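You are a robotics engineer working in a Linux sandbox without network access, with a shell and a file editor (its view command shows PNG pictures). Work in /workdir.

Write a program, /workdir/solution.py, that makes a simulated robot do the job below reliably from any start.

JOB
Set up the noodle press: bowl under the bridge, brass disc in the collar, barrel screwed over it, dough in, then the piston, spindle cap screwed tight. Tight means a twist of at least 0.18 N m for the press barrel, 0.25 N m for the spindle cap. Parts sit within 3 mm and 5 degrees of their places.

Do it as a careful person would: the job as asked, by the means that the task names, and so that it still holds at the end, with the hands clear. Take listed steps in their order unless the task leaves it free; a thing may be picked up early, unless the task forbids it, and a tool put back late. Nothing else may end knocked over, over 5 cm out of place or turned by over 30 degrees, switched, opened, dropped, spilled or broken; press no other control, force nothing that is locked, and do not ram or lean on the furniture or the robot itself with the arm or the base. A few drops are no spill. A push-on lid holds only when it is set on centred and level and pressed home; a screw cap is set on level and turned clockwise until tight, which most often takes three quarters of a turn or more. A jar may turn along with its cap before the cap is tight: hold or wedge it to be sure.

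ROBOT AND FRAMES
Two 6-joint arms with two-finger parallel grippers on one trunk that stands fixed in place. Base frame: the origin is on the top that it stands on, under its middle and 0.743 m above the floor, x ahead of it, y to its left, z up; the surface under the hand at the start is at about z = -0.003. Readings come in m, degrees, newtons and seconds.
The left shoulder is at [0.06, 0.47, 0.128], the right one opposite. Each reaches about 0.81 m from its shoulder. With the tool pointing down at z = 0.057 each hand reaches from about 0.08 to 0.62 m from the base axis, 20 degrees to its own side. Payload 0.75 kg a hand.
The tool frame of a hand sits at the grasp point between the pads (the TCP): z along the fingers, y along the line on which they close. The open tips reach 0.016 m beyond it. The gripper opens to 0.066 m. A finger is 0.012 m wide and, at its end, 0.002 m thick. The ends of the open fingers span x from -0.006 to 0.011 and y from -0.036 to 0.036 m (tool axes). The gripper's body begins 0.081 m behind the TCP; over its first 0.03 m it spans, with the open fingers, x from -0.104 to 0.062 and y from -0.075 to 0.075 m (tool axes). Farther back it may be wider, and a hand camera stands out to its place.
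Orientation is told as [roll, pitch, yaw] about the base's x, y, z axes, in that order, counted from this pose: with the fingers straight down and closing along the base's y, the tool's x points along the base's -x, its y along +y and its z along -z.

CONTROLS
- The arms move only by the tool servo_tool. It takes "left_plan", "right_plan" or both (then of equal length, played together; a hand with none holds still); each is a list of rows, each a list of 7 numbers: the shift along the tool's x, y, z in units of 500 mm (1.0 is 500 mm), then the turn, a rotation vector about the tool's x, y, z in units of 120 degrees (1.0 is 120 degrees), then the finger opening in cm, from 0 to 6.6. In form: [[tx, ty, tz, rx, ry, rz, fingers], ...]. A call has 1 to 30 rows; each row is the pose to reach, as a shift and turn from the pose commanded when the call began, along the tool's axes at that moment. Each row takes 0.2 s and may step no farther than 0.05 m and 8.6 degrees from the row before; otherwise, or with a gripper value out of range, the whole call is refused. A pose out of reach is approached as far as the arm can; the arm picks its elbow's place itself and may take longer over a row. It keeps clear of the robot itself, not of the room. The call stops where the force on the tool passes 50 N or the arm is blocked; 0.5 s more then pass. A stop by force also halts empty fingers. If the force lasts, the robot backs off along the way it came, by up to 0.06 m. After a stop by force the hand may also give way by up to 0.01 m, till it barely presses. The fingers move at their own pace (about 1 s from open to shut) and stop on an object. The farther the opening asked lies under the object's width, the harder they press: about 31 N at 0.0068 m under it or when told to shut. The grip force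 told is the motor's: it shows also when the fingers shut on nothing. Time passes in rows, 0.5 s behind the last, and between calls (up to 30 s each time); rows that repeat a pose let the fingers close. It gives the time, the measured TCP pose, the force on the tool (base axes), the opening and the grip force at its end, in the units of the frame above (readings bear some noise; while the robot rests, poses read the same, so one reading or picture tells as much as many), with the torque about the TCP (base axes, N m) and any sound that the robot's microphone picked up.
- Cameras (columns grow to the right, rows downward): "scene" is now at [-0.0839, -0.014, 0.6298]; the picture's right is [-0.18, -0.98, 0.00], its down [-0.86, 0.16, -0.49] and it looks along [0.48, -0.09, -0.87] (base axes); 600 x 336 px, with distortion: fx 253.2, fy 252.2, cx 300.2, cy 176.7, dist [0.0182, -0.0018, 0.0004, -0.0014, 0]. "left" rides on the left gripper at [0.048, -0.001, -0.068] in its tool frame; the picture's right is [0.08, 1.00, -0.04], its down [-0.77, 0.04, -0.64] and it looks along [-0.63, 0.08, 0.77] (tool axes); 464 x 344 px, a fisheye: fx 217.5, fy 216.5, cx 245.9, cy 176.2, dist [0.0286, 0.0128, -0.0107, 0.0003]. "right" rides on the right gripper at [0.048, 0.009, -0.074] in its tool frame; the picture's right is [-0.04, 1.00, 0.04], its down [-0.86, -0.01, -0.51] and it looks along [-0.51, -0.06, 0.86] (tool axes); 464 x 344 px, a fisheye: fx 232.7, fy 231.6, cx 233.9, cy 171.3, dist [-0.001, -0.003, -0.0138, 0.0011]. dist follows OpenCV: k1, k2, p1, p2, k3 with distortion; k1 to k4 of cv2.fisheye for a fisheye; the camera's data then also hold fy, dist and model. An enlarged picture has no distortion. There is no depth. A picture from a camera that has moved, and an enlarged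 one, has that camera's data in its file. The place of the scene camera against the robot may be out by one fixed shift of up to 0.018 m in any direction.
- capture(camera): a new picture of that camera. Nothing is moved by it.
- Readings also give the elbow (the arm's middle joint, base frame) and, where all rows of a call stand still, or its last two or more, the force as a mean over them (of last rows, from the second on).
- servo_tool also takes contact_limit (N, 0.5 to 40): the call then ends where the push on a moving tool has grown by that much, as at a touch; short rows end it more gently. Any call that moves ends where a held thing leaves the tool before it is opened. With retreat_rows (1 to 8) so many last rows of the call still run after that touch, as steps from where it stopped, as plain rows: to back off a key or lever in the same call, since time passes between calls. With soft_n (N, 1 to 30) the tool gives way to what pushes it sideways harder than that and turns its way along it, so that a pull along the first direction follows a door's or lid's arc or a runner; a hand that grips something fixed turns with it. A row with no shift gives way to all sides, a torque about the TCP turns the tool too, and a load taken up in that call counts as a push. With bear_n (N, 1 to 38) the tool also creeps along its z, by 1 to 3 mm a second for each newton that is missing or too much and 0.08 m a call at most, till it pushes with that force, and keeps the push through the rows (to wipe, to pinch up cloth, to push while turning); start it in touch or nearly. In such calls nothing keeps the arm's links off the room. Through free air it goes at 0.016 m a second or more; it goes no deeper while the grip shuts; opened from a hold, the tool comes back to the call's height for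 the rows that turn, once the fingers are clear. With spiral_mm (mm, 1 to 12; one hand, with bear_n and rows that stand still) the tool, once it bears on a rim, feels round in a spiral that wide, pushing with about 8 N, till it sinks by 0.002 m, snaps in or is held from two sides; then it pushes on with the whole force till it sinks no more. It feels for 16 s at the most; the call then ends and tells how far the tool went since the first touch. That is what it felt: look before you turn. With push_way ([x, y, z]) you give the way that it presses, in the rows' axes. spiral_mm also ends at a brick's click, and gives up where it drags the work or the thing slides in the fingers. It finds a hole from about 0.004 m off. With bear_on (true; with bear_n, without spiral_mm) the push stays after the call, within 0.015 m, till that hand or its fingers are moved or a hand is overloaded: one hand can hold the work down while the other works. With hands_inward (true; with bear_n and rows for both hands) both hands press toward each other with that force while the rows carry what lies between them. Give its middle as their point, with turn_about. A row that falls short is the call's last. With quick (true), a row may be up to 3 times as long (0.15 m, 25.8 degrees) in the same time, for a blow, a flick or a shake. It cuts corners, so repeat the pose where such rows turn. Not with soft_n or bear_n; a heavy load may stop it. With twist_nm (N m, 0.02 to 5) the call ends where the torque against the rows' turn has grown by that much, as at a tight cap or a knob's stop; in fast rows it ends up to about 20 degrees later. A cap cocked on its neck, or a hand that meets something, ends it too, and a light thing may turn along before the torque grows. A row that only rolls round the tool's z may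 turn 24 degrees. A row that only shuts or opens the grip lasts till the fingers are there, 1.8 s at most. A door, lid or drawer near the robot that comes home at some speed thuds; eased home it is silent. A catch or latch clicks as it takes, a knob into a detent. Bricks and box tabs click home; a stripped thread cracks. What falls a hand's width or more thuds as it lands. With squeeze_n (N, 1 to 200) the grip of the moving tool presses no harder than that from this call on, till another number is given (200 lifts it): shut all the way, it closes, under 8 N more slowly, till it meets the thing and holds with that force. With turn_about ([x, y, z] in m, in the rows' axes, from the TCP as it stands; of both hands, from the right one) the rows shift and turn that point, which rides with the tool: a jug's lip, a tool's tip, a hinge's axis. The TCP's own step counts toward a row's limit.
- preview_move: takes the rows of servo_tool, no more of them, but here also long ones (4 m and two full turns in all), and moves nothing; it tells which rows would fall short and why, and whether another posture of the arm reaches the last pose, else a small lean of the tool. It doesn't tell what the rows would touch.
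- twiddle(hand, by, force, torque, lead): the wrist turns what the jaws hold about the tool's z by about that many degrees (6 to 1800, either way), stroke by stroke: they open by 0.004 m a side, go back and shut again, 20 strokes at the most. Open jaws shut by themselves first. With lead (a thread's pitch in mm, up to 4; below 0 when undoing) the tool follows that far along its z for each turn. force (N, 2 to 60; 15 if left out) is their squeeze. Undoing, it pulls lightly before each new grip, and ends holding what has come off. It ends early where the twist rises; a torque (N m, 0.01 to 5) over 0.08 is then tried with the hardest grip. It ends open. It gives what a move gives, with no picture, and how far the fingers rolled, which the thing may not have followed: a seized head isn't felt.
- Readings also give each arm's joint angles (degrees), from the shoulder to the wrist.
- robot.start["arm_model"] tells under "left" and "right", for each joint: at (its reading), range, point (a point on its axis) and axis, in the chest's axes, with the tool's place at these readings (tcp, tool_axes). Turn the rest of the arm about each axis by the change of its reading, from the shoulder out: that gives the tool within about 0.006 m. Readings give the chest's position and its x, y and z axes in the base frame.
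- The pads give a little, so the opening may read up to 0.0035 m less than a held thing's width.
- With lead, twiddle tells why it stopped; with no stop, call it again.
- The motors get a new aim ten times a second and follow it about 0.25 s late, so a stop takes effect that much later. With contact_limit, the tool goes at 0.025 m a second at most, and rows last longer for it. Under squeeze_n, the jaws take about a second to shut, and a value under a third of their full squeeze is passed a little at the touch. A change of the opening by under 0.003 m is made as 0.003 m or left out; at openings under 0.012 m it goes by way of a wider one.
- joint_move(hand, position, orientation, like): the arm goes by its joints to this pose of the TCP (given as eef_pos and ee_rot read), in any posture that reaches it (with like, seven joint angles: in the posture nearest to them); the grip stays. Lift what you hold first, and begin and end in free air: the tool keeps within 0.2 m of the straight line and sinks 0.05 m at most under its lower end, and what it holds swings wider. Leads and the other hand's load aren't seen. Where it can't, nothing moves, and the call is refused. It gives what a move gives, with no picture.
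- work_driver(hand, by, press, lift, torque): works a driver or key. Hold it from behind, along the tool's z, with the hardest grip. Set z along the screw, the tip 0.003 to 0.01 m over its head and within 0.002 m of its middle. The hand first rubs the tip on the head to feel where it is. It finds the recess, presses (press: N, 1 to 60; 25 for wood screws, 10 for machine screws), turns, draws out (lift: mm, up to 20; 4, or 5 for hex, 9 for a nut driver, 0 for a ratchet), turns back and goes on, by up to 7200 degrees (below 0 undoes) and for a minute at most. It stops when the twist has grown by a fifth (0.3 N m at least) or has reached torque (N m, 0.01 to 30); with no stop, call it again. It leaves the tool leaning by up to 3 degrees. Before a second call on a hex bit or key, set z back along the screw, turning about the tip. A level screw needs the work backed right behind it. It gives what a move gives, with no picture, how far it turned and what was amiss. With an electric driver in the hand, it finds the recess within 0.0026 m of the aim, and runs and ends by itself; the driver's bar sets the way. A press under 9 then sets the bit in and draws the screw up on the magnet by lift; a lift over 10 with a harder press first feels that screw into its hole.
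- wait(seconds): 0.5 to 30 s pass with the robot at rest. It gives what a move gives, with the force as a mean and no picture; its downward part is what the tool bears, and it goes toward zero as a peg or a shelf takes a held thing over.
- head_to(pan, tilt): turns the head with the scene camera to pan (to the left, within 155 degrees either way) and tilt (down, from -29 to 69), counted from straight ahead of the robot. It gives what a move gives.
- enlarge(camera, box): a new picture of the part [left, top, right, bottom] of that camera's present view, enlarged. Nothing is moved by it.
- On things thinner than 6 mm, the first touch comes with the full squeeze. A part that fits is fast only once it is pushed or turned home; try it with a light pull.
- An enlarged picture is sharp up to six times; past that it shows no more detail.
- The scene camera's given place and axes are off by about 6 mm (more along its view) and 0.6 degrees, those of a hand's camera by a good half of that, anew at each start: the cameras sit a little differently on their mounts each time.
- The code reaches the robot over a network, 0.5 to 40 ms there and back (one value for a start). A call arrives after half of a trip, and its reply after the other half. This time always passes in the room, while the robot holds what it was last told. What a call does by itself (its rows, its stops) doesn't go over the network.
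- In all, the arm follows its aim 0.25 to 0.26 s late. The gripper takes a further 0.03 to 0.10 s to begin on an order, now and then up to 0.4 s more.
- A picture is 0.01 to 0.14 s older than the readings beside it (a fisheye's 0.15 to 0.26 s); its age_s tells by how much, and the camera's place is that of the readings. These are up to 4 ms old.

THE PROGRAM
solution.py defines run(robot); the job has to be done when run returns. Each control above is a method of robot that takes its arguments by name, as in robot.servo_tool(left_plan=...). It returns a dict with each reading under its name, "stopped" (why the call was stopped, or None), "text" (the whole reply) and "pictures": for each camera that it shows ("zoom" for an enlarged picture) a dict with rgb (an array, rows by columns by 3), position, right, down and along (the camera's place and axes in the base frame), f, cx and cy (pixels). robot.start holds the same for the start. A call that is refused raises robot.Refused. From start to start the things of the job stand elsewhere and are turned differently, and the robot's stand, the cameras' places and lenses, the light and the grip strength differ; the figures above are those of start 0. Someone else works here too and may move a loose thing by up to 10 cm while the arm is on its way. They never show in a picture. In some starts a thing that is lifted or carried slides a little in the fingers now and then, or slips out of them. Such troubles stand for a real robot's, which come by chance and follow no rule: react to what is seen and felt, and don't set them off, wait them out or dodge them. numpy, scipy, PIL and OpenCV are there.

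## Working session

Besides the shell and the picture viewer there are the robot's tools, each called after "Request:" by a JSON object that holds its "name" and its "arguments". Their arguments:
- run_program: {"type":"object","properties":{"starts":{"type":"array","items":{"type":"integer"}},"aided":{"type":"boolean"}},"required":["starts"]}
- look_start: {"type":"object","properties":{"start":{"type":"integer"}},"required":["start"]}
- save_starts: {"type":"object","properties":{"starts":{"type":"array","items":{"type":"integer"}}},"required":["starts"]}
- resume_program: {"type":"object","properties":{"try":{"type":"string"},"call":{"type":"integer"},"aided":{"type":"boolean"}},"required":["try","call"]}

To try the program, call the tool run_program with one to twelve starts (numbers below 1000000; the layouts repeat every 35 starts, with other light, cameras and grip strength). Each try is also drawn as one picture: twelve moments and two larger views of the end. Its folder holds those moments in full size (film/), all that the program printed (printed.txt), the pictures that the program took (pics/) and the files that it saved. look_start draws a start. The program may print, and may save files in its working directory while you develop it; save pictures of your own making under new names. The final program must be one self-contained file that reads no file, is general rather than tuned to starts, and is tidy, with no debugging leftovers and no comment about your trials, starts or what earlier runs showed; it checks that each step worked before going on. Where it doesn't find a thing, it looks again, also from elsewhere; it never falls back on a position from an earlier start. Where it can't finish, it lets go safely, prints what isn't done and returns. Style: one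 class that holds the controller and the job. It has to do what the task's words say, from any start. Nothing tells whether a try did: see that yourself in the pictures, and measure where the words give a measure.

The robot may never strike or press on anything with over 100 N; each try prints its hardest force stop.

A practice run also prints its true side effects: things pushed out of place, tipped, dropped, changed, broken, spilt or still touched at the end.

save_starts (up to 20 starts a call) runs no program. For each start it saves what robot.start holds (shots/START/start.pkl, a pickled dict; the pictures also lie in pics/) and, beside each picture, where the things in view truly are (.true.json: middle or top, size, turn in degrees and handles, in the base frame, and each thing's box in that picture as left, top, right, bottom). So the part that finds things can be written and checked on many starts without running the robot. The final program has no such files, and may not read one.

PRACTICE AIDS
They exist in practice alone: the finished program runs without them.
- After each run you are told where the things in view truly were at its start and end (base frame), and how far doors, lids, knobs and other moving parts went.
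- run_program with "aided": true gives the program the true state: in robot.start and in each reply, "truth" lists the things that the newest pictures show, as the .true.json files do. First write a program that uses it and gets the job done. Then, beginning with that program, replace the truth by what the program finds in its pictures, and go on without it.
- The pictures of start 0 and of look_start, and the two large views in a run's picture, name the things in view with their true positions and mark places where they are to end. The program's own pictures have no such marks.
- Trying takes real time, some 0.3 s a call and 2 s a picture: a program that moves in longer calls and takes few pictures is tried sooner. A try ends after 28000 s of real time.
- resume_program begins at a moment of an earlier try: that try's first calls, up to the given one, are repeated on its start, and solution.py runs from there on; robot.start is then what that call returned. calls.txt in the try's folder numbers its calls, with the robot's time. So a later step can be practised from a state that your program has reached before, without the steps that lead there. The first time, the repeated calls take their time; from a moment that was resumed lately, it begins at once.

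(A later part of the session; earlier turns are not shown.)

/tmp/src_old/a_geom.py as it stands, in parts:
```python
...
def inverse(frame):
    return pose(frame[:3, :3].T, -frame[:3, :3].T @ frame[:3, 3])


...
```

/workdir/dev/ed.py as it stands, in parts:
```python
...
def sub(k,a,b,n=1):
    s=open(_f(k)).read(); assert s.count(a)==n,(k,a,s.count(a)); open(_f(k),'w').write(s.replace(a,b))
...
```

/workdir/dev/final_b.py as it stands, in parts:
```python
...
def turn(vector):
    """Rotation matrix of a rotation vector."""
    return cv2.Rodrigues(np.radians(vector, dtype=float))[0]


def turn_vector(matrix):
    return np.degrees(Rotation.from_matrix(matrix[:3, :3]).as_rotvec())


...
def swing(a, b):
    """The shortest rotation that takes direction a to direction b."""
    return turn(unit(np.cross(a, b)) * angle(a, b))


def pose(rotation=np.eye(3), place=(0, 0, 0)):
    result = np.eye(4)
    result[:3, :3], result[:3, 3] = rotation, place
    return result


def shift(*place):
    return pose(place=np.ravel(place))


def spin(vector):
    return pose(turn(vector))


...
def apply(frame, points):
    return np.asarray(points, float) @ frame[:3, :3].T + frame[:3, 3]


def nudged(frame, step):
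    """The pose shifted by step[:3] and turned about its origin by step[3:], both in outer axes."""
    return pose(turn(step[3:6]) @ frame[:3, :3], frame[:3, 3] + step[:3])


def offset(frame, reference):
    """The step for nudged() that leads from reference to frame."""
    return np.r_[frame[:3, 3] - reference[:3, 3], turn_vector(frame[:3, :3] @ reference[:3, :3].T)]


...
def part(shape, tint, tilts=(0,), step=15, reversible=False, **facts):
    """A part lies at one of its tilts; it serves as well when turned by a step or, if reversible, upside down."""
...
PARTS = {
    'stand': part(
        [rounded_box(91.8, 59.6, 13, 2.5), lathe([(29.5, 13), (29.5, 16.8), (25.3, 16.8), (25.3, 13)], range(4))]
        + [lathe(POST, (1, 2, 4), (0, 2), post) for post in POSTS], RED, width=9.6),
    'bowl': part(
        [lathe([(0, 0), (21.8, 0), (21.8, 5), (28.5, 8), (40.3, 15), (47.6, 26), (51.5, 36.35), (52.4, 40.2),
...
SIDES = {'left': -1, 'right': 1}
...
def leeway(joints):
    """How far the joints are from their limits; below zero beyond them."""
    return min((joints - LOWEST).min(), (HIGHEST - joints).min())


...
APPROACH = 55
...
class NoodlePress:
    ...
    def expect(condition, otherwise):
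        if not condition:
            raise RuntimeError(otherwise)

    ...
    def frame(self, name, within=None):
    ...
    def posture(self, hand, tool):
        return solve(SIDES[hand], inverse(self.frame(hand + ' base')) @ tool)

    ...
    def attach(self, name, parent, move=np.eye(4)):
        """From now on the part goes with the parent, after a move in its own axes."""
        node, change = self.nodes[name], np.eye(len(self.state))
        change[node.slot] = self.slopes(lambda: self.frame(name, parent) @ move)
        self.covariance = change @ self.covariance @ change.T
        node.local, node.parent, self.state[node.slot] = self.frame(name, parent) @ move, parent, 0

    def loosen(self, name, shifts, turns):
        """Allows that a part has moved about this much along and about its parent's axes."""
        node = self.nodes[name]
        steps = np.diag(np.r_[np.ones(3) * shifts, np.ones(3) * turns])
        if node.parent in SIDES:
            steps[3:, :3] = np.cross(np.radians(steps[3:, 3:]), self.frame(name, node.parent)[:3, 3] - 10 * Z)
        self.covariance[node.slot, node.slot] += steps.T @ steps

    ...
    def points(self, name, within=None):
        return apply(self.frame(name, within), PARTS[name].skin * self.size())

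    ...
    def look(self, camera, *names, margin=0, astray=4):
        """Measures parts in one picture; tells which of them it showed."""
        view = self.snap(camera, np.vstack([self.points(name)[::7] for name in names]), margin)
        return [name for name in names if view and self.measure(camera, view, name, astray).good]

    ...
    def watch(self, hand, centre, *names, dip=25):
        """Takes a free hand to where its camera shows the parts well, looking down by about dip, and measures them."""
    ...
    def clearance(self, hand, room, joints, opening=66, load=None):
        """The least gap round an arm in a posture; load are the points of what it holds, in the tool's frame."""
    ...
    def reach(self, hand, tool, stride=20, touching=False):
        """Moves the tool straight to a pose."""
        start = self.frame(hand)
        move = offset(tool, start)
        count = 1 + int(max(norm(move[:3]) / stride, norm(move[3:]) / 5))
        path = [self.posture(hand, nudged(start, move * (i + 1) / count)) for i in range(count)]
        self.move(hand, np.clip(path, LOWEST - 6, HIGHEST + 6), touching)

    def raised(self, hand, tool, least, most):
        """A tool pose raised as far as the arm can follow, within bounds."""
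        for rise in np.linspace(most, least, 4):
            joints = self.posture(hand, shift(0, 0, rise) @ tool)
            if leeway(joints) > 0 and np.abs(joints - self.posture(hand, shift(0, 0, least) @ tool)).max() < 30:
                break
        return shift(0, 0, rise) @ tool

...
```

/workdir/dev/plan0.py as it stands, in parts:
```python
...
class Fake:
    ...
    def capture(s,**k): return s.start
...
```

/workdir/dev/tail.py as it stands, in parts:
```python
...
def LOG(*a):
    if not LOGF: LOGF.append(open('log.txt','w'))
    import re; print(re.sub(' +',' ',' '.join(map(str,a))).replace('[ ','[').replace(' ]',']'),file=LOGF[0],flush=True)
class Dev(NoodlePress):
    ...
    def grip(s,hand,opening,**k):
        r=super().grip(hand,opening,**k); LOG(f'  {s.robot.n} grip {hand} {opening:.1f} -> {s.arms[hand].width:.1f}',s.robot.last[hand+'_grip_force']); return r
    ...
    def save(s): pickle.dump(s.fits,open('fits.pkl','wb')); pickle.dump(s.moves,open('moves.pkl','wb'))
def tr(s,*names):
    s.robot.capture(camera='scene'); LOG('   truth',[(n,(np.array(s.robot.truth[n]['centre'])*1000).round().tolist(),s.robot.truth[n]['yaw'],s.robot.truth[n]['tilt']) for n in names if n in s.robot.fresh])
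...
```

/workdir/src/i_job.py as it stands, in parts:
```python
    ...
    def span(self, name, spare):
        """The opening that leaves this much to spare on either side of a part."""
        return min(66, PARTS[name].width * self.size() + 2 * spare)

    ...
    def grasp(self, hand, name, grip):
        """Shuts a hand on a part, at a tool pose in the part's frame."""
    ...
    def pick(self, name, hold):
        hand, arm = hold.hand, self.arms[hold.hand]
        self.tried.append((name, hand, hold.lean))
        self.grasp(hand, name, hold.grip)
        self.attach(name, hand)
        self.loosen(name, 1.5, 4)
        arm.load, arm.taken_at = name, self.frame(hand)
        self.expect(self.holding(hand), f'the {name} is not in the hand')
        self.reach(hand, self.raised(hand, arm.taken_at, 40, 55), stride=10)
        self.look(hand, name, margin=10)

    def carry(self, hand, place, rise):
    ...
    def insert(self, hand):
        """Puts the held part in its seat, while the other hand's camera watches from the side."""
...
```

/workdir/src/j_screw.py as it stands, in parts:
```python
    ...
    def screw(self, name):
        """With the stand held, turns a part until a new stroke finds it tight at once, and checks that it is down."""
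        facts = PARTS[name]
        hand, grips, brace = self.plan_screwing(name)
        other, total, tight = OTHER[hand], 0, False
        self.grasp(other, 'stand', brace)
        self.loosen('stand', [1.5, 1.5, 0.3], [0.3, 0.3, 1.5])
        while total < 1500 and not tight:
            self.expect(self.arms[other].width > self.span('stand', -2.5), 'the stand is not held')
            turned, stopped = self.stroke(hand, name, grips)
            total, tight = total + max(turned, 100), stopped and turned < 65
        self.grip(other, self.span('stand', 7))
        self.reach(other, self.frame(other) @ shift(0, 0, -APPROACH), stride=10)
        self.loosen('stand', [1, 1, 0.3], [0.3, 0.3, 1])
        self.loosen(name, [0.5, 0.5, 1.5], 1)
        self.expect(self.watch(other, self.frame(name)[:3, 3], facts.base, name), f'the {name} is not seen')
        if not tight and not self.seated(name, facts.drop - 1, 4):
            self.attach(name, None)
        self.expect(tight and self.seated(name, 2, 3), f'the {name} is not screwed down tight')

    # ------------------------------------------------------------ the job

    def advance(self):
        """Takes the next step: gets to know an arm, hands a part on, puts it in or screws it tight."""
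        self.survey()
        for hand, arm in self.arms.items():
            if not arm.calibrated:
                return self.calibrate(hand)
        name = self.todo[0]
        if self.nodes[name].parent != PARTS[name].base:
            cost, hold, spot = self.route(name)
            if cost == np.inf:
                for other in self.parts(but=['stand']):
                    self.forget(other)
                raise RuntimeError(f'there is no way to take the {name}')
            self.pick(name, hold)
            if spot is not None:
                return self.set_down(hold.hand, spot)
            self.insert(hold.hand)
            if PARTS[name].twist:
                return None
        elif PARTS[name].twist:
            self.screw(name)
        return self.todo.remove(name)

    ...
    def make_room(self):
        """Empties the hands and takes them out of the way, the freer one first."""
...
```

```bash
cd /workdir && cat > /tmp/sheet.py <<'E'
import sys,glob,os
from PIL import Image, ImageDraw
d,a,b=sys.argv[1],int(sys.argv[2]),int(sys.argv[3])
fs=sorted([f for f in glob.glob(d+'/pics/*.png') if a<=int(os.path.basename(f).split('_')[0])<=b],key=lambda f:int(os.path.basename(f).split('_')[0]))
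W=int(sys.argv[4]) if len(sys.argv)>4 else 260
n=1300//W
S=Image.new('RGB',(n*W,((len(fs)+n-1)//n)*W))
for i,f in enumerate(fs):
    im=Image.open(f).convert('RGB'); im.thumbnail((W,W)); ImageDraw.Draw(im).text((3,3),os.path.basename(f),fill=(255,255,0)); S.paste(im,((i%n)*W,(i//n)*W))
S.save('/tmp/sheet.png')
E
python3 /tmp/sheet.py runs/041_start214 118 161 216; ls dev; ls runs | tail -5
```

```text
base.py
bo.py
br.py
bw.py
bw2.py
cal.py
cal2.py
crop.py
ct.py
e1.py
e2.py
e20.py
e21.py
e22.py
e3.py
e4.py
ed.py
final_a.py
final_b.py
fing.pkl
fing.py
fit0.py
full.py
geo1.py
geo2.py
geo3.py
geo4.py
kin0.py
kin1.py
lg.sh
mk.py
mont.py
mot0.py
mv.py
mv2.py
ov.py
pdiff.py
plan0.py
plot.py
pur.py
pur2.py
pur3.py
rep.py
res1.pkl
res2.pkl
res3.pkl
sag.py
selfc.py
shapes0.py
shapes1.py
sm.sh
sv0.py
sv1.py
sv2.py
sv3.py
tail.py
tint.py
tint2.py
tint3.py
tint4.py
tints.pkl
tt.py
turns.py
x_piv.py
yaw.py
041_start217
041_start218
041_start219
041_start220
041_start221
```

View /tmp/sheet.png

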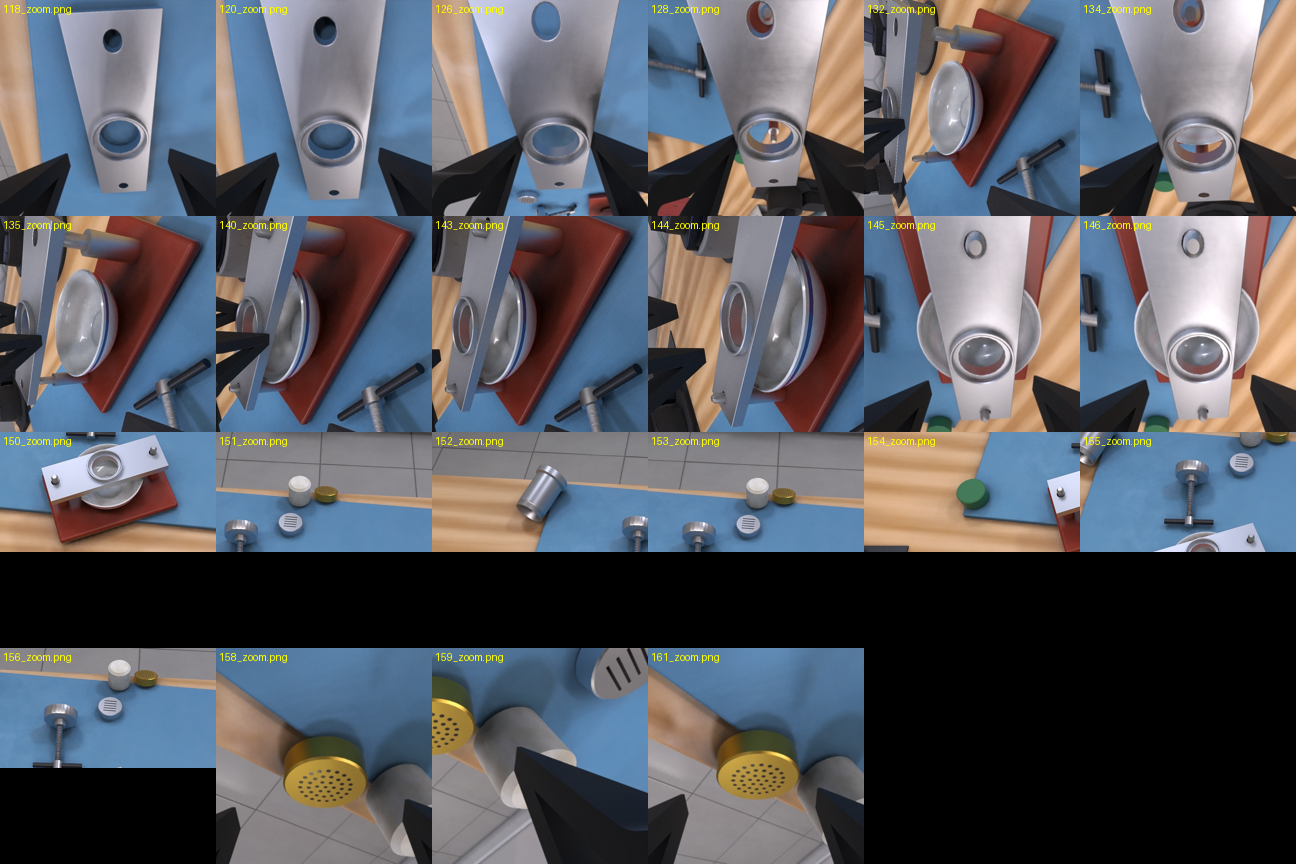

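```bash
cd /workdir && cat > solution.py <<'E'
import numpy as np
def run(robot):
    s = robot.start
    print({k: v for k, v in s.items() if k.startswith('right_')})
    r = robot.capture(camera='right')
    print([t for t in r.get('truth', []) if 'disc' in str(t) or 'dough' in str(t)])
    robot.enlarge(camera='right', box=[100, 80, 380, 300])
    robot.capture(camera='scene')
    robot.enlarge(camera='scene', box=[280, 60, 350, 110])
    robot.capture(camera='left')
E
cat dev/full.py | head -80
```

```text
(no output)
```

Request:
{"name": "resume_program", "arguments": {"try": "041_start214", "call": 142, "aided": true}}

```text
start 214: the program ran to its end; ended at 230 s after 5 calls; force stops 0; side effects: np disc on the floor; picture: runs/042_start214/film.png
truly, at the start (base frame, m): noodle press stand middle [0.232, 0.059, 0.053], turned 109.0 degrees; blue-rimmed bowl middle [0.176, -0.256, 0.029], turned -134.0 degrees; press bridge middle [0.437, -0.237, 0.016], turned 102.0 degrees; brass noodle disc middle [0.536, -0.058, 0.012], turned 64.0 degrees; rice dough roll middle [0.526, -0.008, 0.029], turned 176.0 degrees; green piston middle [0.245, 0.274, 0.019], turned 111.0 degrees; press barrel middle [0.507, 0.272, 0.029], turned -116.0 degrees; spindle cap middle [0.379, 0.092, 0.027], turned -91.0 degrees; blue board middle [0.353, -0.06, 0.003], turned 84.0 degrees; slotted steel disc middle [0.459, 0.008, 0.015], turned 84.0 degrees
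truly, at the end (base frame, m): noodle press stand middle [0.232, 0.059, 0.053], turned 109.0 degrees; blue-rimmed bowl middle [0.233, 0.059, 0.042], turned -83.0 degrees; press bridge middle [0.232, 0.06, 0.083], turned 110.0 degrees; rice dough roll middle [0.526, -0.006, 0.029], turned 177.0 degrees; green piston middle [0.245, 0.274, 0.019], turned 111.0 degrees; press barrel middle [0.507, 0.272, 0.029], turned -116.0 degrees; spindle cap middle [0.379, 0.092, 0.027], turned -91.0 degrees; slotted steel disc middle [0.459, 0.008, 0.015], turned 84.0 degrees; blue board middle [0.353, -0.06, 0.003], turned 84.0 degrees; red gift box left inner wall middle [0.449, 0.671, 0.0], turned to -0.0 degrees (shut 90.0, open 0.0); red gift box left wall top middle [0.462, 0.701, 0.0], turned to -0.0 degrees (shut 90.0, open 0.0); red gift box left outer wall middle [0.475, 0.731, 0.0], turned to -0.0 degrees (shut 90.0, open 0.0); red gift box left back ear middle [0.409, 0.772, 0.0], turned to 0.0 degrees (shut 90.0, open 0.0); red gift box left front ear middle [0.55, 0.711, 0.0], turned to -0.0 degrees (shut 90.0, open 0.0); red gift box left lid wing middle [0.34, 0.811, 0.0], turned to 0.0 degrees (shut 90.0, open 0.0)
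truly, parts that move: red gift box left inner wall turns from 90 (shut) to 0 (open) degrees: -0 at the start, -0 to -0 on the way, -0 at the end; red gift box left wall top turns from 90 (shut) to 0 (open) degrees: -0 at the start, -0 to -0 on the way, -0 at the end; red gift box left outer wall turns from 90 (shut) to 0 (open) degrees: -0 at the start, -0 to -0 on the way, -0 at the end; red gift box left back ear turns from 90 (shut) to 0 (open) degrees: 0 at the start, 0 to 0 on the way, 0 at the end; red gift box left front ear turns from 90 (shut) to 0 (open) degrees: -0 at the start, -0 to -0 on the way, -0 at the end; red gift box left lid wing turns from 90 (shut) to 0 (open) degrees: 0 at the start, 0 to 0 on the way, 0 at the end
{'right_eef_pos': [0.5377, -0.0539, 0.0797], 'right_ee_rot': [18.9, -16.4, 34.3], 'right_contact_force': [-10.1, -7.4, -1.9], 'right_ft_torque': [0.06, -0.15, -0.02], 'right_width': 0.0, 'right_grip_force': 24.2, 'right_joint angles': [35.3, 53.2, 0.0, 36.6, 19.4, 74.4, -4.5], 'right_elbow': [0.2852, -0.311, 0.26]}
[{'name': 'brass noodle disc', 'centre': [0.704, -0.119, -0.66], 'size': [0.043, 0.043, 0.014], 'yaw': -60.0, 'tilt': 84, 'foot_top_z': [-0.69, -0.63]}, {'name': 'rice dough roll', 'centre': [0.526, -0.006, 0.029], 'size': [0.04, 0.04, 0.042], 'yaw': 177.0, 'tilt': 0, 'foot_top_z': [0.008, 0.05]}, {'name': 'slotted steel disc', 'centre': [0.459, 0.008, 0.015], 'size': [0.043, 0.043, 0.014], 'yaw': 84.0, 'tilt': 0, 'foot_top_z': [0.008, 0.022]}]
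```

```bash
cd /workdir && cat solution.py && ls -la dev/final_b.py dev/full.py dev/mk.py && cat dev/mk.py && cat dev/base.py | head -120
```

```text
import numpy as np
def run(robot):
    s = robot.start
    print({k: v for k, v in s.items() if k.startswith('right_')})
    r = robot.capture(camera='right')
    print([t for t in r.get('truth', []) if 'disc' in str(t) or 'dough' in str(t)])
    robot.enlarge(camera='right', box=[100, 80, 380, 300])
    robot.capture(camera='scene')
    robot.enlarge(camera='scene', box=[280, 60, 350, 110])
    robot.capture(camera='left')
-rw-r--r-- 1 agent agent 79477 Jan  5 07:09 dev/final_b.py
-rw-r--r-- 1 agent agent     1 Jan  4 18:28 dev/full.py
-rw-r--r-- 1 agent agent   460 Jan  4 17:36 dev/mk.py
# mk.py [exp.py [checkpoint.pkl]] : builds solution.py
import sys,glob,base64,zlib
s=''.join(open(f).read() for f in sorted(glob.glob('/workdir/src/*.py')))
if len(sys.argv)>1: s+=open('/workdir/dev/tail.py').read()+open(sys.argv[1]).read()
if len(sys.argv)>2: s+='\nCK=%r\n'%base64.b64encode(zlib.compress(open(sys.argv[2],'rb').read())).decode()
compile(s,'solution.py','exec'); open('/workdir/solution.py','w').write(s); print(s.count('\n'),'lines',len(s))
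import pickle, numpy as np, time, cv2
from scipy.spatial.transform import Rotation as Rot
np.set_printoptions(suppress=True, precision=4, linewidth=200)
DOWN=np.diag([-1.,1.,-1.])
def pose(R,p):
    T=np.eye(4); T[:3,:3]=R; T[:3,3]=p; return T
def rpy(r,p,y): return Rot.from_euler('xyz',[r,p,y],degrees=True).as_matrix()@DOWN
def read(r,h): return pose(rpy(*r[h+'_ee_rot']),r[h+'_eef_pos'])
def diff(A,B):
    return np.r_[(A[:3,3]-B[:3,3])*1000, np.degrees(Rot.from_matrix(A[:3,:3]@B[:3,:3].T).as_rotvec())].round(1)
class Dev:
    def __init__(s,robot):
        s.r=robot; s.last=robot.start
        s.cmd={h:read(s.last,h) for h in('left','right')}; s.w={'left':6.6,'right':6.6}; s.log=[]
    def go(s,h,T,w=None,step=0.04,ang=7,hold=0,say=True,**kw):
        if w is not None: s.w[h]=w
        while True:
            D=np.linalg.inv(s.cmd[h])@T
            rv=Rot.from_matrix(D[:3,:3]).as_rotvec(); t=D[:3,3]
            n=max(1,int(np.ceil(max(np.linalg.norm(t)/step,np.degrees(np.linalg.norm(rv))/ang))))
            m=min(n,30-hold)
            rows=[[*(t*k/n/0.5),*(np.degrees(rv)*k/n/120),s.w[h]] for k in range(1,m+1)]
            rows+=[rows[-1]]*hold
            t0=time.time()
            r=s.r.servo_tool(**{h+'_plan':[[float(x) for x in q] for q in rows]},**kw); s.last=r
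            s.cmd[h]=s.cmd[h]@pose(Rot.from_rotvec(rv*m/n).as_matrix(),t*m/n)
            if say: print(h,'t',r['time'],'err',diff(read(r,h),s.cmd[h]),'F',r[h+'_contact_force'],'q',r[h+'_joint angles'],'w',r[h+'_width'],r['stopped'],'%.1fs'%(time.time()-t0))
            if m==n or r['stopped']: return r
    def snap(s,cam,box=None,tag=''):
        r=s.r.capture(camera=cam) if box is None else s.r.enlarge(camera=cam,box=[int(b) for b in box])
        p=r['pictures'][cam if box is None else 'zoom']
        s.log.append(dict(cam=cam,tag=tag,pic=p,truth=r.get('truth'),state={k:v for k,v in s.last.items() if k not in('pictures','truth','text')},cmd={k:v.copy() for k,v in s.cmd.items()}))
        return p
    def save(s,name='log.pkl'): pickle.dump(s.log,open(name,'wb'))
```

Request:
{"name": "resume_program", "arguments": {"try": "041_start214", "call": 141, "aided": true}}

```text
start 214: the program ran to its end; ended at 227 s after 5 calls; force stops 0; side effects: np disc is still touched; picture: runs/043_start214/film.png
truly, at the start (base frame, m): noodle press stand middle [0.232, 0.059, 0.053], turned 109.0 degrees; blue-rimmed bowl middle [0.176, -0.256, 0.029], turned -134.0 degrees; press bridge middle [0.437, -0.237, 0.016], turned 102.0 degrees; brass noodle disc middle [0.536, -0.058, 0.012], turned 64.0 degrees; rice dough roll middle [0.526, -0.008, 0.029], turned 176.0 degrees; green piston middle [0.245, 0.274, 0.019], turned 111.0 degrees; press barrel middle [0.507, 0.272, 0.029], turned -116.0 degrees; spindle cap middle [0.379, 0.092, 0.027], turned -91.0 degrees; blue board middle [0.353, -0.06, 0.003], turned 84.0 degrees; slotted steel disc middle [0.459, 0.008, 0.015], turned 84.0 degrees
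truly, at the end (base frame, m): noodle press stand middle [0.232, 0.059, 0.053], turned 109.0 degrees; blue-rimmed bowl middle [0.233, 0.059, 0.042], turned -83.0 degrees; press bridge middle [0.232, 0.06, 0.083], turned 110.0 degrees; brass noodle disc middle [0.536, -0.057, 0.012], turned 63.0 degrees; rice dough roll middle [0.526, -0.006, 0.029], turned 177.0 degrees; green piston middle [0.245, 0.274, 0.019], turned 111.0 degrees; press barrel middle [0.507, 0.272, 0.029], turned -116.0 degrees; spindle cap middle [0.379, 0.092, 0.027], turned -91.0 degrees; slotted steel disc middle [0.459, 0.008, 0.015], turned 84.0 degrees; blue board middle [0.353, -0.06, 0.003], turned 84.0 degrees; red gift box left inner wall middle [0.449, 0.671, 0.0], turned to -0.0 degrees (shut 90.0, open 0.0); red gift box left wall top middle [0.462, 0.701, 0.0], turned to -0.0 degrees (shut 90.0, open 0.0); red gift box left outer wall middle [0.475, 0.731, 0.0], turned to -0.0 degrees (shut 90.0, open 0.0); red gift box left back ear middle [0.409, 0.772, 0.0], turned to 0.0 degrees (shut 90.0, open 0.0); red gift box left front ear middle [0.55, 0.711, 0.0], turned to -0.0 degrees (shut 90.0, open 0.0); red gift box left lid wing middle [0.34, 0.811, 0.0], turned to 0.0 degrees (shut 90.0, open 0.0)
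truly, parts that move: red gift box left inner wall turns from 90 (shut) to 0 (open) degrees: -0 at the start, -0 to -0 on the way, -0 at the end; red gift box left wall top turns from 90 (shut) to 0 (open) degrees: -0 at the start, -0 to -0 on the way, -0 at the end; red gift box left outer wall turns from 90 (shut) to 0 (open) degrees: -0 at the start, -0 to -0 on the way, -0 at the end; red gift box left back ear turns from 90 (shut) to 0 (open) degrees: 0 at the start, 0 to 0 on the way, 0 at the end; red gift box left front ear turns from 90 (shut) to 0 (open) degrees: -0 at the start, -0 to -0 on the way, -0 at the end; red gift box left lid wing turns from 90 (shut) to 0 (open) degrees: 0 at the start, 0 to 0 on the way, 0 at the end
{'right_eef_pos': [0.5405, -0.0539, 0.0311], 'right_ee_rot': [18.5, -17.5, 34.1], 'right_contact_force': [-8.3, -6.5, 1.4], 'right_mean force': [-9.17, -6.57, 0.62], 'right_ft_torque': [-0.09, 0.1, 0.07], 'right_width': 0.0414, 'right_grip_force': 33.2, 'right_joint angles': [35.3, 54.0, 0.0, 44.5, 20.1, 65.1, -7.6], 'right_elbow': [0.2871, -0.3102, 0.256]}
[{'name': 'brass noodle disc', 'centre': [0.536, -0.057, 0.012], 'size': [0.043, 0.043, 0.014], 'yaw': 63.0, 'tilt': 22, 'foot_top_z': [-0.005, 0.029]}, {'name': 'rice dough roll', 'centre': [0.526, -0.006, 0.029], 'size': [0.04, 0.04, 0.042], 'yaw': 177.0, 'tilt': 0, 'foot_top_z': [0.008, 0.05]}, {'name': 'slotted steel disc', 'centre': [0.459, 0.008, 0.015], 'size': [0.043, 0.043, 0.014], 'yaw': 84.0, 'tilt': 0, 'foot_top_z': [0.008, 0.022]}]
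```

```bash
cd /workdir && cp solution.py dev/probe214.py && cp dev/final_b.py solution.py && ls runs/043_start214/pics | tail -20; python3 /tmp/sheet.py runs/043_start214 0 2000 430
```

```text
168_right.json
168_right.png
169_zoom.json
169_zoom.png
170_scene.json
170_scene.png
171_zoom.json
171_zoom.png
172_left.json
172_left.png
```

View /tmp/sheet.png

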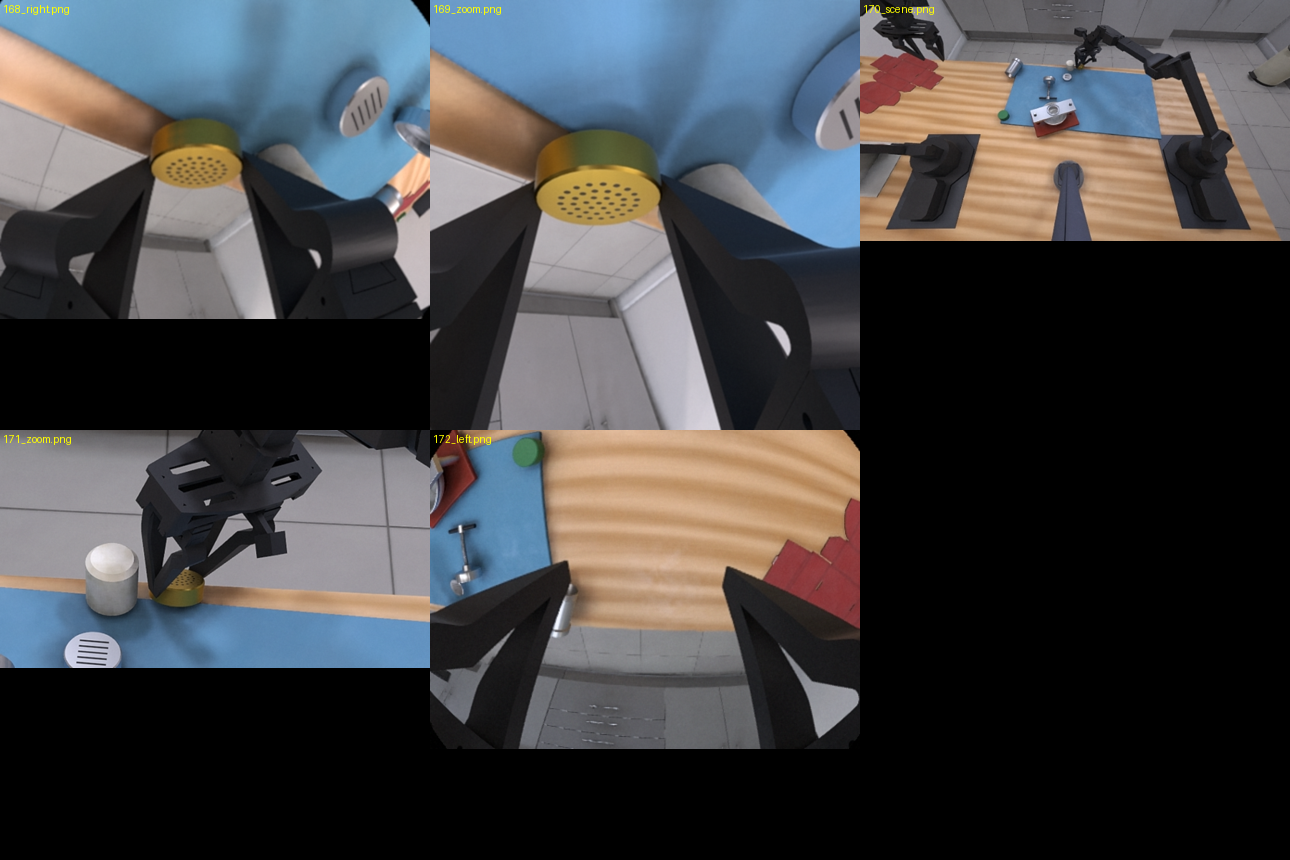

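```bash
cd /workdir && cat dev/tail.py; tail -3 runs/041_start219/calls.txt; tail -12 runs/040_start184/log.txt | cut -c1-400; ls -d runs/*_start{9,44,79,114,149,184,219} 2>/dev/null
cat > solution.py <<'E'
def run(robot):
    r = robot.capture(camera='scene')
    for t in r.get('truth', []):
        if 'gift' not in t['name']: print(t['name'], t['centre'], t.get('tilt'))
E
```

```text
import pickle,time,traceback,os
np.set_printoptions(suppress=True,precision=2,linewidth=200)
TRUE={'noodle press stand':'stand','blue-rimmed bowl':'bowl','press bridge':'bridge','brass noodle disc':'disc','rice dough roll':'dough','green piston':'piston','press barrel':'barrel','spindle cap':'cap','slotted steel disc':'steel disc'}
def tpose(t):
    c=np.array(t['centre'])*1000; R=turn(t['yaw']*Z)
    if t['tilt']>45: R=R@turn(t['tilt']*X)
    return pose(R,c-R[:,2]*t['size'][2]*500)
class Spy:
    def __init__(s,r): s._r=r; s.start=r.start; s.Refused=r.Refused; s.n=0; s.z=-1; s.truth={}; s.last=r.start; s.t=0; s.take(r.start)
    def take(s,r):
        s.fresh=set()
        for t in r.get('truth') or []: s.truth[TRUE.get(t['name'],t['name'])]=t; s.fresh.add(TRUE.get(t['name']))
        if 'left_width' in r: s.last=r; s.t=r['time']
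    def __getattr__(s,k):
        def f(**kw):
            s.n+=1
            try: r=getattr(s._r,k)(**kw)
            except s.Refused as e: LOG('REFUSED',s.n,k,e); raise
            s.z+=k=='enlarge'; s.take(r)
            if k=='servo_tool':
                x=[l for l in r['text'].split('\n') if l and not l.startswith(('time','left_','right_','chest','head','left joints','right joints','stops so far'))]
                if x: LOG('TEXT',s.n,x)
            return r
        return f
LOGF=[]; TW=[]
def LOG(*a):
    if not LOGF: LOGF.append(open('log.txt','w'))
    import re; print(re.sub(' +',' ',' '.join(map(str,a))).replace('[ ','[').replace(' ]',']'),file=LOGF[0],flush=True)
class Dev(NoodlePress):
    def __init__(s,robot):
        s.fits=[]; s.moves=[]; s.t0=time.time(); super().__init__(Spy(robot))
    def err(s,name):
        t=s.robot.truth.get(name)
        if not t or name not in s.robot.fresh: return ''
        T=s.frame(name); c=apply(T,[0,0,PARTS[name].skin[:,2].max()/2*s.size()])
        return f"err {(c-np.array(t['centre'])*1000).round(1)} tilt {angle(T[:3,2],Z):.1f}/{t['tilt']}"
    def measure(s,camera,view,name,*a,**k):
        g=s.sighting(camera,name); shape=s.shape(name)
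        sl=s.slopes(lambda:s.sighting(camera,name)); sp=sl@s.covariance@sl.T
        snap=pickle.dumps({k:getattr(s,k) for k in('state','nodes','arms','board')})
        f=super().measure(camera,view,name,*a,**k)
        LOG(f'  {s.robot.n} look {camera} {name} {"sc" if f.good else "BAD"} {f.score:.2f} sh {f.share:.2f} odd {f.oddness:.0f}',f.surprise.round(1),s.err(name))
        s.fits.append(dict(n=s.robot.n,z=s.robot.z,camera=camera,name=name,guess=g,spread=sp,fit=vars(f),focal=view.focal,centre=view.centre,snap=snap,parent=s.nodes[name].parent,truth=s.robot.truth.get(name) if name in s.robot.fresh else None,px=trace(view,shape,f.place).pixels.astype(np.float32)))
        return f
    def move(s,hand,path,touching=False):
        a=s.arms[hand]; q0=a.reading; want=path[-1]-s.joints(hand)+a.reading; c0=a.command
        try: super().move(hand,path,touching)
        finally:
            e=offset(chain(a.side,a.reading)[0],chain(a.side,want)[0]); m=offset(chain(a.side,want)[0],chain(a.side,q0)[0])
            LOG(f'  {s.robot.n} move {hand} n{len(path)} t{s.robot.t}',m[:3].round(),'miss',e.round(1),'F',np.round(s.robot.last[hand+'_contact_force']),'w',round(a.width,1))
            s.moves.append(dict(h=hand,q0=q0,want=want,q=a.reading,c0=c0,c=a.command,n=len(path),touching=touching,load=a.load,F=s.robot.last[hand+'_contact_force'],M=s.robot.last[hand+'_ft_torque'],call=s.robot.n))
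    def send(s,hand,*a,**k):
        super().send(hand,*a,**k); TW.append(round(100*s.arms[hand].twist))
    def wind(s,hand,*a):
        TW.clear(); o=OTHER[hand]; p=s.frame(o)
        try: return super().wind(hand,*a)
        finally: LOG(f'= {s.robot.n} wind n{len(TW)} med{np.median(TW or [0]):.0f} max{max(TW or [0])}',*TW[-14 if max(TW or [0])>14 else -1:],'| F',np.round(s.robot.last[hand+'_contact_force']),'brace',offset(s.frame(o),p)[:3].round())
    def settle(s,hand,tool,spot,onward,*a,**k):
        n=s.robot.n; r=super().settle(hand,tool,spot,onward,*a,**k); LOG(f'  {s.robot.n} settled in {s.robot.n-n}',offset(s.frame(hand)@shift(spot),tool@shift(spot)).round(1)); return r
    def grip(s,hand,opening,**k):
        r=super().grip(hand,opening,**k); LOG(f'  {s.robot.n} grip {hand} {opening:.1f} -> {s.arms[hand].width:.1f}',s.robot.last[hand+'_grip_force']); return r
    def seated(s,name,*a,**k):
        r=super().seated(name,*a,**k); p=inverse(s.seat(name))@s.frame(name); LOG(f'= {s.robot.n} seated {name} {r}',p[:3,3].round(1),round(angle(p[:3,2],Z),1)); return r
    def route(s,name,*a,**k):
        r=super().route(name,*a,**k); LOG(f'= route {name} cost {r[0]:.1f}',r[1] and (r[1].hand,round(180-angle(r[1].grip[:3,2],Z))),None if r[2] is None else r[2][:3,3]); return r
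    def seek(s,camera,names):
        super().seek(camera,names); LOG(f'= {s.robot.n} seek {camera}',[(n,s.frame(n)[:3,3].round().tolist(),round(angle(s.frame(n)[:3,2],Z))) if n in s.parts() else (n,None) for n in names])
    def check_bracket(s,hand):
        r=super().check_bracket(hand); LOG(f'= {s.robot.n} bracket {hand} {r}',s.state[s.nodes[hand+' camera'].slot].round(1)); return r
    def calibrate(s,hand):
        super().calibrate(hand); LOG(f'= {s.robot.n} calibrated {hand}',*[s.state[s.nodes[hand+k].slot][:6].round(1) for k in('',' base',' camera')])
    def plan_screwing(s,name):
        r=super().plan_screwing(name); LOG(f'= {s.robot.n} screwing {name}',r[0],len(r[1]),round(180-angle(r[1][0][:3,2],Z)),r[2] is not None and (round(180-angle(r[2][:3,2],Z)),r[2][2,0]>0)); return r
    def stroke(s,hand,name,grips):
        r=super().stroke(hand,name,grips); LOG(f'= {s.robot.n} stroke',*r,(inverse(s.seat(name))@s.frame(name))[:3,3].round(1)); return r
    def guarded(s,f):
        try: return f()
        except RuntimeError as e: LOG(f'== {s.robot.n} t{s.robot.t} SETBACK',str(e)[:90].split(';')[0],*dict.fromkeys([x.name for x in traceback.extract_tb(e.__traceback__)][2:])); raise
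    def make_room(s): return s.guarded(super().make_room)
    def advance(s):
        s.checkpoint(s.todo[0]); return s.guarded(super().advance)
    def note(s,*a): LOG(f'== {s.robot.n} t{s.robot.t} real{time.time()-s.t0:.0f} cpu{time.process_time():.0f} top{s.top():.1f} size{s.size():.3f}',*a)
    def checkpoint(s,tag):
        s.note('checkpoint',tag); pickle.dump(({k:v for k,v in vars(s).items() if k not in('robot','fits','moves','t0')},{c:{k:(v if k!='rgb' else v.shape) for k,v in p.items()} for c,p in s.robot.start['pictures'].items()},s.robot.n),open(f'ck_{s.robot.n}_{tag}.pkl','wb'))
    def save(s): pickle.dump(s.fits,open('fits.pkl','wb')); pickle.dump(s.moves,open('moves.pkl','wb'))
def tr(s,*names):
    s.robot.capture(camera='scene'); LOG('   truth',[(n,(np.array(s.robot.truth[n]['centre'])*1000).round().tolist(),s.robot.truth[n]['yaw'],s.robot.truth[n]['tilt']) for n in names if n in s.robot.fresh])
def restore(robot):
    import base64,zlib
    d,p,n=pickle.loads(zlib.decompress(base64.b64decode(CK))); s=Dev.__new__(Dev); vars(s).update(d); s.fits=[]; s.moves=[]; s.t0=time.time()
    for v in p.values(): v['rgb']=np.zeros(v['rgb'],np.uint8)
    s.robot=Spy(robot); s.robot.n=n; s.robot.start={**robot.start,'pictures':p}; return s
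def main(s): s.run()
def run(robot):
    s=restore(robot) if 'CK' in globals() else Dev(robot)
    try: main(s)
    except Exception: LOG(traceback.format_exc()); print(traceback.format_exc()[-600:])
    s.note('end',s.todo); s.save()
990 1346.8 s enlarge
991 1351.8 s servo_tool
992 1356.5 s servo_tool
 940 look left bridge sc 0.89 sh 0.14 odd 2 [1.5 0. 2.1 -2. 0.7 1.6] err [6.6 -3.9 0.9] tilt 6.4/6
 940 look left cap sc 0.56 sh 0.97 odd 1 [0.2 -0.8 -0.3 0.1 0.7 -0.5] err [5.9 -3.7 0.1] tilt 5.6/6
= 940 stroke 18.0 True [-0.2 0.5 -0.]
 941 grip right 23.7 -> 23.5 0.1
 942 move right n6 t1302.7 [34. -5. 43.] miss [-1. -0.5 -0.7 0.1 0. -0.2] F [-6. -8. -1.] w 23.5
 943 move right n8 t1305.3 [37. 9. 45.] miss [0.2 0.1 0.3 0.1 0.3 -0.] F [7. 6. -2.] w 66.0
 944 look right barrel sc 0.82 sh 0.55 odd 0 [-0.4 -0.1 -1.2 0.2 -0.1 -0.] err [7. -3.6 0.8] tilt 6.0/6
 944 look right cap sc 0.50 sh 0.56 odd 5 [0.7 1.3 -2. -1.6 0.1 0.] err [6.1 -3.7 0.4] tilt 6.6/6
= 944 seated cap True [-0.2 -0.2 -0.2] 0.7
 945 move right n18 t1310.3 [111. -426. 74.] miss [-2.2 -2.6 -0.6 1.3 -0. -0.1] F [6. 0. 2.] w 66.0
 946 move left n18 t1314.7 [213. 377. -25.] miss [0.2 -1.4 -5.1 -1.3 1. -0.1] F [1. 0. 4.] w 66.0
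== 946 t1314.7 real2793 cpu163 top3.0 size1.008 end []
runs/018_start9
runs/022_start9
runs/027_start9
runs/028_start9
runs/032_start44
runs/037_start149
runs/040_start184
runs/041_start219
```

Request:
{"name": "resume_program", "arguments": {"try": "041_start219", "call": 992, "aided": true}}

```text
start 219: the program ran to its end; ended at 1357 s after 1 calls; force stops 0; side effects: none; picture: runs/044_start219/film.png
truly, at the start (base frame, m): noodle press stand middle [0.154, 0.053, 0.046], turned -86.0 degrees; blue-rimmed bowl middle [0.214, -0.22, 0.025], turned -171.0 degrees; press bridge middle [0.441, -0.109, 0.012], turned 172.0 degrees; brass noodle disc middle [0.526, 0.309, 0.01], turned 151.0 degrees; rice dough roll middle [0.36, 0.182, 0.025], turned 108.0 degrees; green piston middle [0.472, 0.221, 0.015], turned 161.0 degrees; press barrel middle [0.331, -0.018, 0.03], turned -102.0 degrees; spindle cap middle [0.29, 0.37, 0.018], turned 32.0 degrees; blue board middle [0.333, 0.031, -0.002], turned 82.0 degrees; slotted steel disc middle [0.437, 0.097, 0.01], turned 82.0 degrees
truly, at the end (base frame, m): noodle press stand middle [0.148, 0.053, 0.045], turned -91.0 degrees; blue-rimmed bowl middle [0.148, 0.054, 0.035], turned -51.0 degrees; press bridge middle [0.145, 0.053, 0.077], turned -91.0 degrees; brass noodle disc middle [0.142, 0.053, 0.087], turned 74.0 degrees; rice dough roll middle [0.134, 0.054, 0.115], turned 63.0 degrees; green piston middle [0.129, 0.054, 0.148], turned 124.0 degrees; press barrel middle [0.135, 0.054, 0.123], turned 135.0 degrees; spindle cap middle [0.118, 0.055, 0.208], turned -169.0 degrees; red gift box left inner wall middle [0.482, 0.757, -0.005], turned to -0.0 degrees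 (shut 90.0, open 0.0); slotted steel disc middle [0.437, 0.097, 0.01], turned 82.0 degrees
truly, parts that move: red gift box left inner wall turns from 90 (shut) to 0 (open) degrees: -0 at the start, -0 to -0 on the way, -0 at the end
noodle press stand [0.148, 0.053, 0.045] 6
blue-rimmed bowl [0.148, 0.054, 0.035] 6
press bridge [0.145, 0.053, 0.077] 12
brass noodle disc [0.142, 0.053, 0.087] 12
rice dough roll [0.134, 0.054, 0.115] 12
green piston [0.129, 0.054, 0.148] 12
press barrel [0.135, 0.054, 0.123] 12
spindle cap [0.118, 0.055, 0.208] 12
slotted steel disc [0.437, 0.097, 0.01] 0
```

```bash
cd /workdir && cp solution.py dev/probe_end.py && cp dev/final_b.py solution.py && ls src && cat dev/ed.py && grep -n "def pick\|def advance\|def screw\|self.todo = \|^ORDER" src/*.py && ls runs/040_start184 | tr '\n' ' '; cat dev/rep.py | head -40; ls runs/041_start219/pics | sort -n | tail -8
```

```text
a_geom.py
b_solids.py
c_parts.py
d_vision.py
e_arm.py
f_belief.py
g_look.py
h_move.py
i_job.py
j_screw.py
# tiny edit helper: sub(file, old, new) ; cut(file, start, end, new) replaces from start up to (not including) end
import glob
def _f(k): return glob.glob(f'/workdir/src/{k}_*.py')[0] if len(k)==1 else k
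def sub(k,a,b,n=1):
    s=open(_f(k)).read(); assert s.count(a)==n,(k,a,s.count(a)); open(_f(k),'w').write(s.replace(a,b))
def cut(k,a,b,c):
    s=open(_f(k)).read(); assert s.count(a)==1,(k,a,s.count(a)); i=s.index(a); j=s.index(b,i+len(a)) if b else len(s); open(_f(k),'w').write(s[:i]+c+s[j:])
src/c_parts.py:78:ORDER = ('bowl', 'bridge', 'disc', 'barrel', 'dough', 'piston', 'cap')
src/f_belief.py:20:        self.todo = list(ORDER)
src/i_job.py:130:    def pick(self, name, hold):
src/j_screw.py:94:    def screw(self, name):
src/j_screw.py:116:    def advance(self):
calls.txt ck_127_disc.pkl ck_163_barrel.pkl ck_203_barrel.pkl ck_29_bowl.pkl ck_440_dough.pkl ck_475_piston.pkl ck_47_bowl.pkl ck_491_piston.pkl ck_4_bowl.pkl ck_531_cap.pkl ck_548_cap.pkl ck_586_cap.pkl ck_839_cap.pkl ck_869_cap.pkl ck_88_bridge.pkl ck_900_cap.pkl film film.png fits.pkl log.txt moves.pkl pics printed.txt solution.py # replay of recorded fits: narrow against wide
import sys,glob,pickle
exec(''.join(open(f).read() for f in sorted(glob.glob(sys.argv[1]+'/*.py')))+open('dev/tail.py').read())
for run in sys.argv[2:]:
  F=pickle.load(open(f'runs/{run}/fits.pkl','rb')); ZF=sorted(glob.glob(f'runs/{run}/pics/*_zoom.png'),key=lambda f:int(f.split('/')[-1].split('_')[0]))
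  for f in F:
    if f['fit']['oddness']<12 or f['n']>660 or f['name']=='steel disc': continue
    s=NoodlePress.__new__(NoodlePress); vars(s).update(pickle.loads(f['snap']))
    view=picture(cv2.imread(ZF[f['z']])[...,::-1].copy(),f['focal'],f['centre']); eye=s.frame(f['camera']+' camera'); cov=s.cover(eye[:3,3],f['name']); view.covered=lambda p:cov(apply(eye,p*s.size()))
    n=refine(view,s.shape(f['name']),f['guess'],f['guess'],inverse(4*f['spread']+np.eye(6)),np.random.default_rng(0)); u=offset(n.place,f['guess'])
    odd=u@n.information@inverse(np.eye(6)+f['spread']@n.information)@u; d=norm(offset(n.place,f['fit']['place']))
    if d>2: print(run[-2:],f['n'],f['camera'],f['name'],f['parent'],f"narrow {n.score:.2f} odd {odd:.0f} | chosen {f['fit']['score']:.2f} sh {f['fit']['share']:.2f} odd {f['fit']['oddness']:.0f} d {d:.0f}")
1014_zoom.json
1014_zoom.png
1017_zoom.json
1017_zoom.png
1043_zoom.json
1043_zoom.png
1047_zoom.json
1047_zoom.png
```

```bash
cd /workdir && grep -c "def lift\|def straighten" src/i_job.py src/j_screw.py; cp -r src dev/src_b 2>/dev/null; python3 - <<'E'
import sys
sys.path.insert(0,'/workdir/dev')
from ed import *
sub('i','''        self.reach(hand, self.raised(hand, arm.taken_at, 40, 55), stride=10)
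        self.look(hand, name, margin=10)
''','''        self.lift(hand)
        self.look(hand, name, margin=10)

    def lift(self, hand):
        """Lifts the held part. From the far edge of the board it is drawn inward as it rises, if there is room."""
        def gap(tool):
            joints = self.posture(hand, tool)
            return self.clearance(hand, room, joints, arm.width, load) if leeway(joints) > 0 else -np.inf
        arm, room, edge = self.arms[hand], self.room(hand), max(self.board.sides, key=lambda side: side[0])
        load, low = self.points(arm.load, hand)[::9], shift(0, 0, 15) @ arm.taken_at
        inward, least = -X * np.clip(edge @ [*low[:2, 3], 1] + 60, 0, 60), np.clip(gap(low), 2, 12)
        for step in [turn(bearing * Z) @ inward for bearing in (0, 25, -25, 50, -50)] + [np.zeros(3)]:
            high = self.raised(hand, shift(step) @ arm.taken_at, 40, 55)
            if all(gap(nudged(low, share * offset(high, low))) > least for share in np.linspace(0.2, 1, 5)):
                break
        if step.any():
            self.reach(hand, low, stride=10, touching=True)
        self.reach(hand, high, stride=10)
''')
sub('c',"'piston', 'cap')\n","'piston', 'cap', 'last check')\n")
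sub('j','''    # ------------------------------------------------------------ the job
''','''    def slant(self):
        """The turn about the seat of the bridge that would set the press upright on its stand."""
        seat = self.seat('bridge')
        return seat @ pose(swing(apply(inverse(seat) @ self.frame('cap'), 46 * Z), Z)) @ inverse(seat)

    def straighten(self):
        """Checks that the top-heavy press has not tipped on its posts; if it has, it is righted by the spindle."""
        for name, turns in (('stand', 2), ('bridge', [5, 1, 1]), ('cap', 1)):
            self.loosen(name, 1, turns)
        names = 'stand', 'barrel', 'cap'
        self.look('scene', *names, margin=15)
        self.expect(any(self.watch(hand, self.points('barrel').mean(0), *names) for hand in SIDES),
                    'the press is not seen')
        if norm(turn_vector(self.slant())) < 3:
            return
        self.make_room()
        holds = self.holds('cap', self.frame('cap'), 0, present=True).values()
        self.expect(holds, 'the tipped press is out of reach')
        hold = min(holds, key=lambda hold: hold.cost)
        self.tried.append(('cap', hold.hand, hold.lean))
        self.grasp(hold.hand, 'cap', hold.grip)
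        self.reach(hold.hand, self.slant() @ self.frame(hold.hand), stride=2, touching=True)
        self.attach('bridge', 'stand', inverse(self.frame('bridge')) @ self.slant() @ self.frame('bridge'))
        self.unhand(hold.hand, 'cap')
        raise RuntimeError('the press had tipped on its posts')

    # ------------------------------------------------------------ the job
''')
sub('j','''        self.grip(other, self.span('stand', 7))
        self.reach(other, self.frame(other) @ shift(0, 0, -APPROACH), stride=10)
''','''        self.unhand(other, 'stand')
''')
sub('i','''    def pick(self, name, hold):''','''    def unhand(self, hand, name):
        """Takes a hand off a part that it has held in place."""
        self.grip(hand, self.span(name, 7))
        self.reach(hand, self.frame(hand) @ shift(0, 0, -APPROACH), stride=10)

    def pick(self, name, hold):''')
sub('j','''        if self.nodes[name].parent != PARTS[name].base:
            cost''','''        if name not in PARTS:
            self.straighten()
        elif self.nodes[name].parent != PARTS[name].base:
            cost''')
sub('j',"hands a part on, puts it in or screws it tight.","hands a part on, puts it in, screws it tight or checks it all.")
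sub('/workdir/dev/tail.py',"    def guarded(s,f):","""    def slant(s):
        r=super().slant(); LOG(f'= {s.robot.n} slant',turn_vector(r).round(1),[(n,s.robot.truth[n]['tilt']) for n in('stand','bridge','cap') if n in s.robot.truth]); return r
    def lift(s,hand):
        a=s.frame(hand)
        try: super().lift(hand)
        finally: LOG(f'= {s.robot.n} lift',a[:3,3].round(),offset(s.frame(hand),a)[:3].round())
    def guarded(s,f):""")
E
cat > dev/x_tip.py <<'E'
def main(s):
    s.make_room(); s.todo=['last check']
    hold=min(s.holds('cap',s.frame('cap'),0,present=True).values(),key=lambda h:h.cost)
    s.grasp(hold.hand,'cap',hold.grip)
    seat=s.seat('bridge'); way=min((1,-1),key=lambda k:(seat@spin(k*7*X))[2,2])
    s.reach(hold.hand,shift(0,0,1)@seat@spin(way*7*X)@inverse(seat)@s.frame(hold.hand),stride=2,touching=True)
    s.unhand(hold.hand,'cap'); s.make_room()
    tr(s,'stand','bowl','bridge','barrel','cap')
    s.run()
    tr(s,'stand','bowl','bridge','barrel','cap')
E
python3 dev/mk.py dev/x_tip.py runs/040_start184/ck_900_cap.pkl; awk 'length>120' src/*.py
```

```text
src/i_job.py:0
src/j_screw.py:0
1661 lines 198841
```

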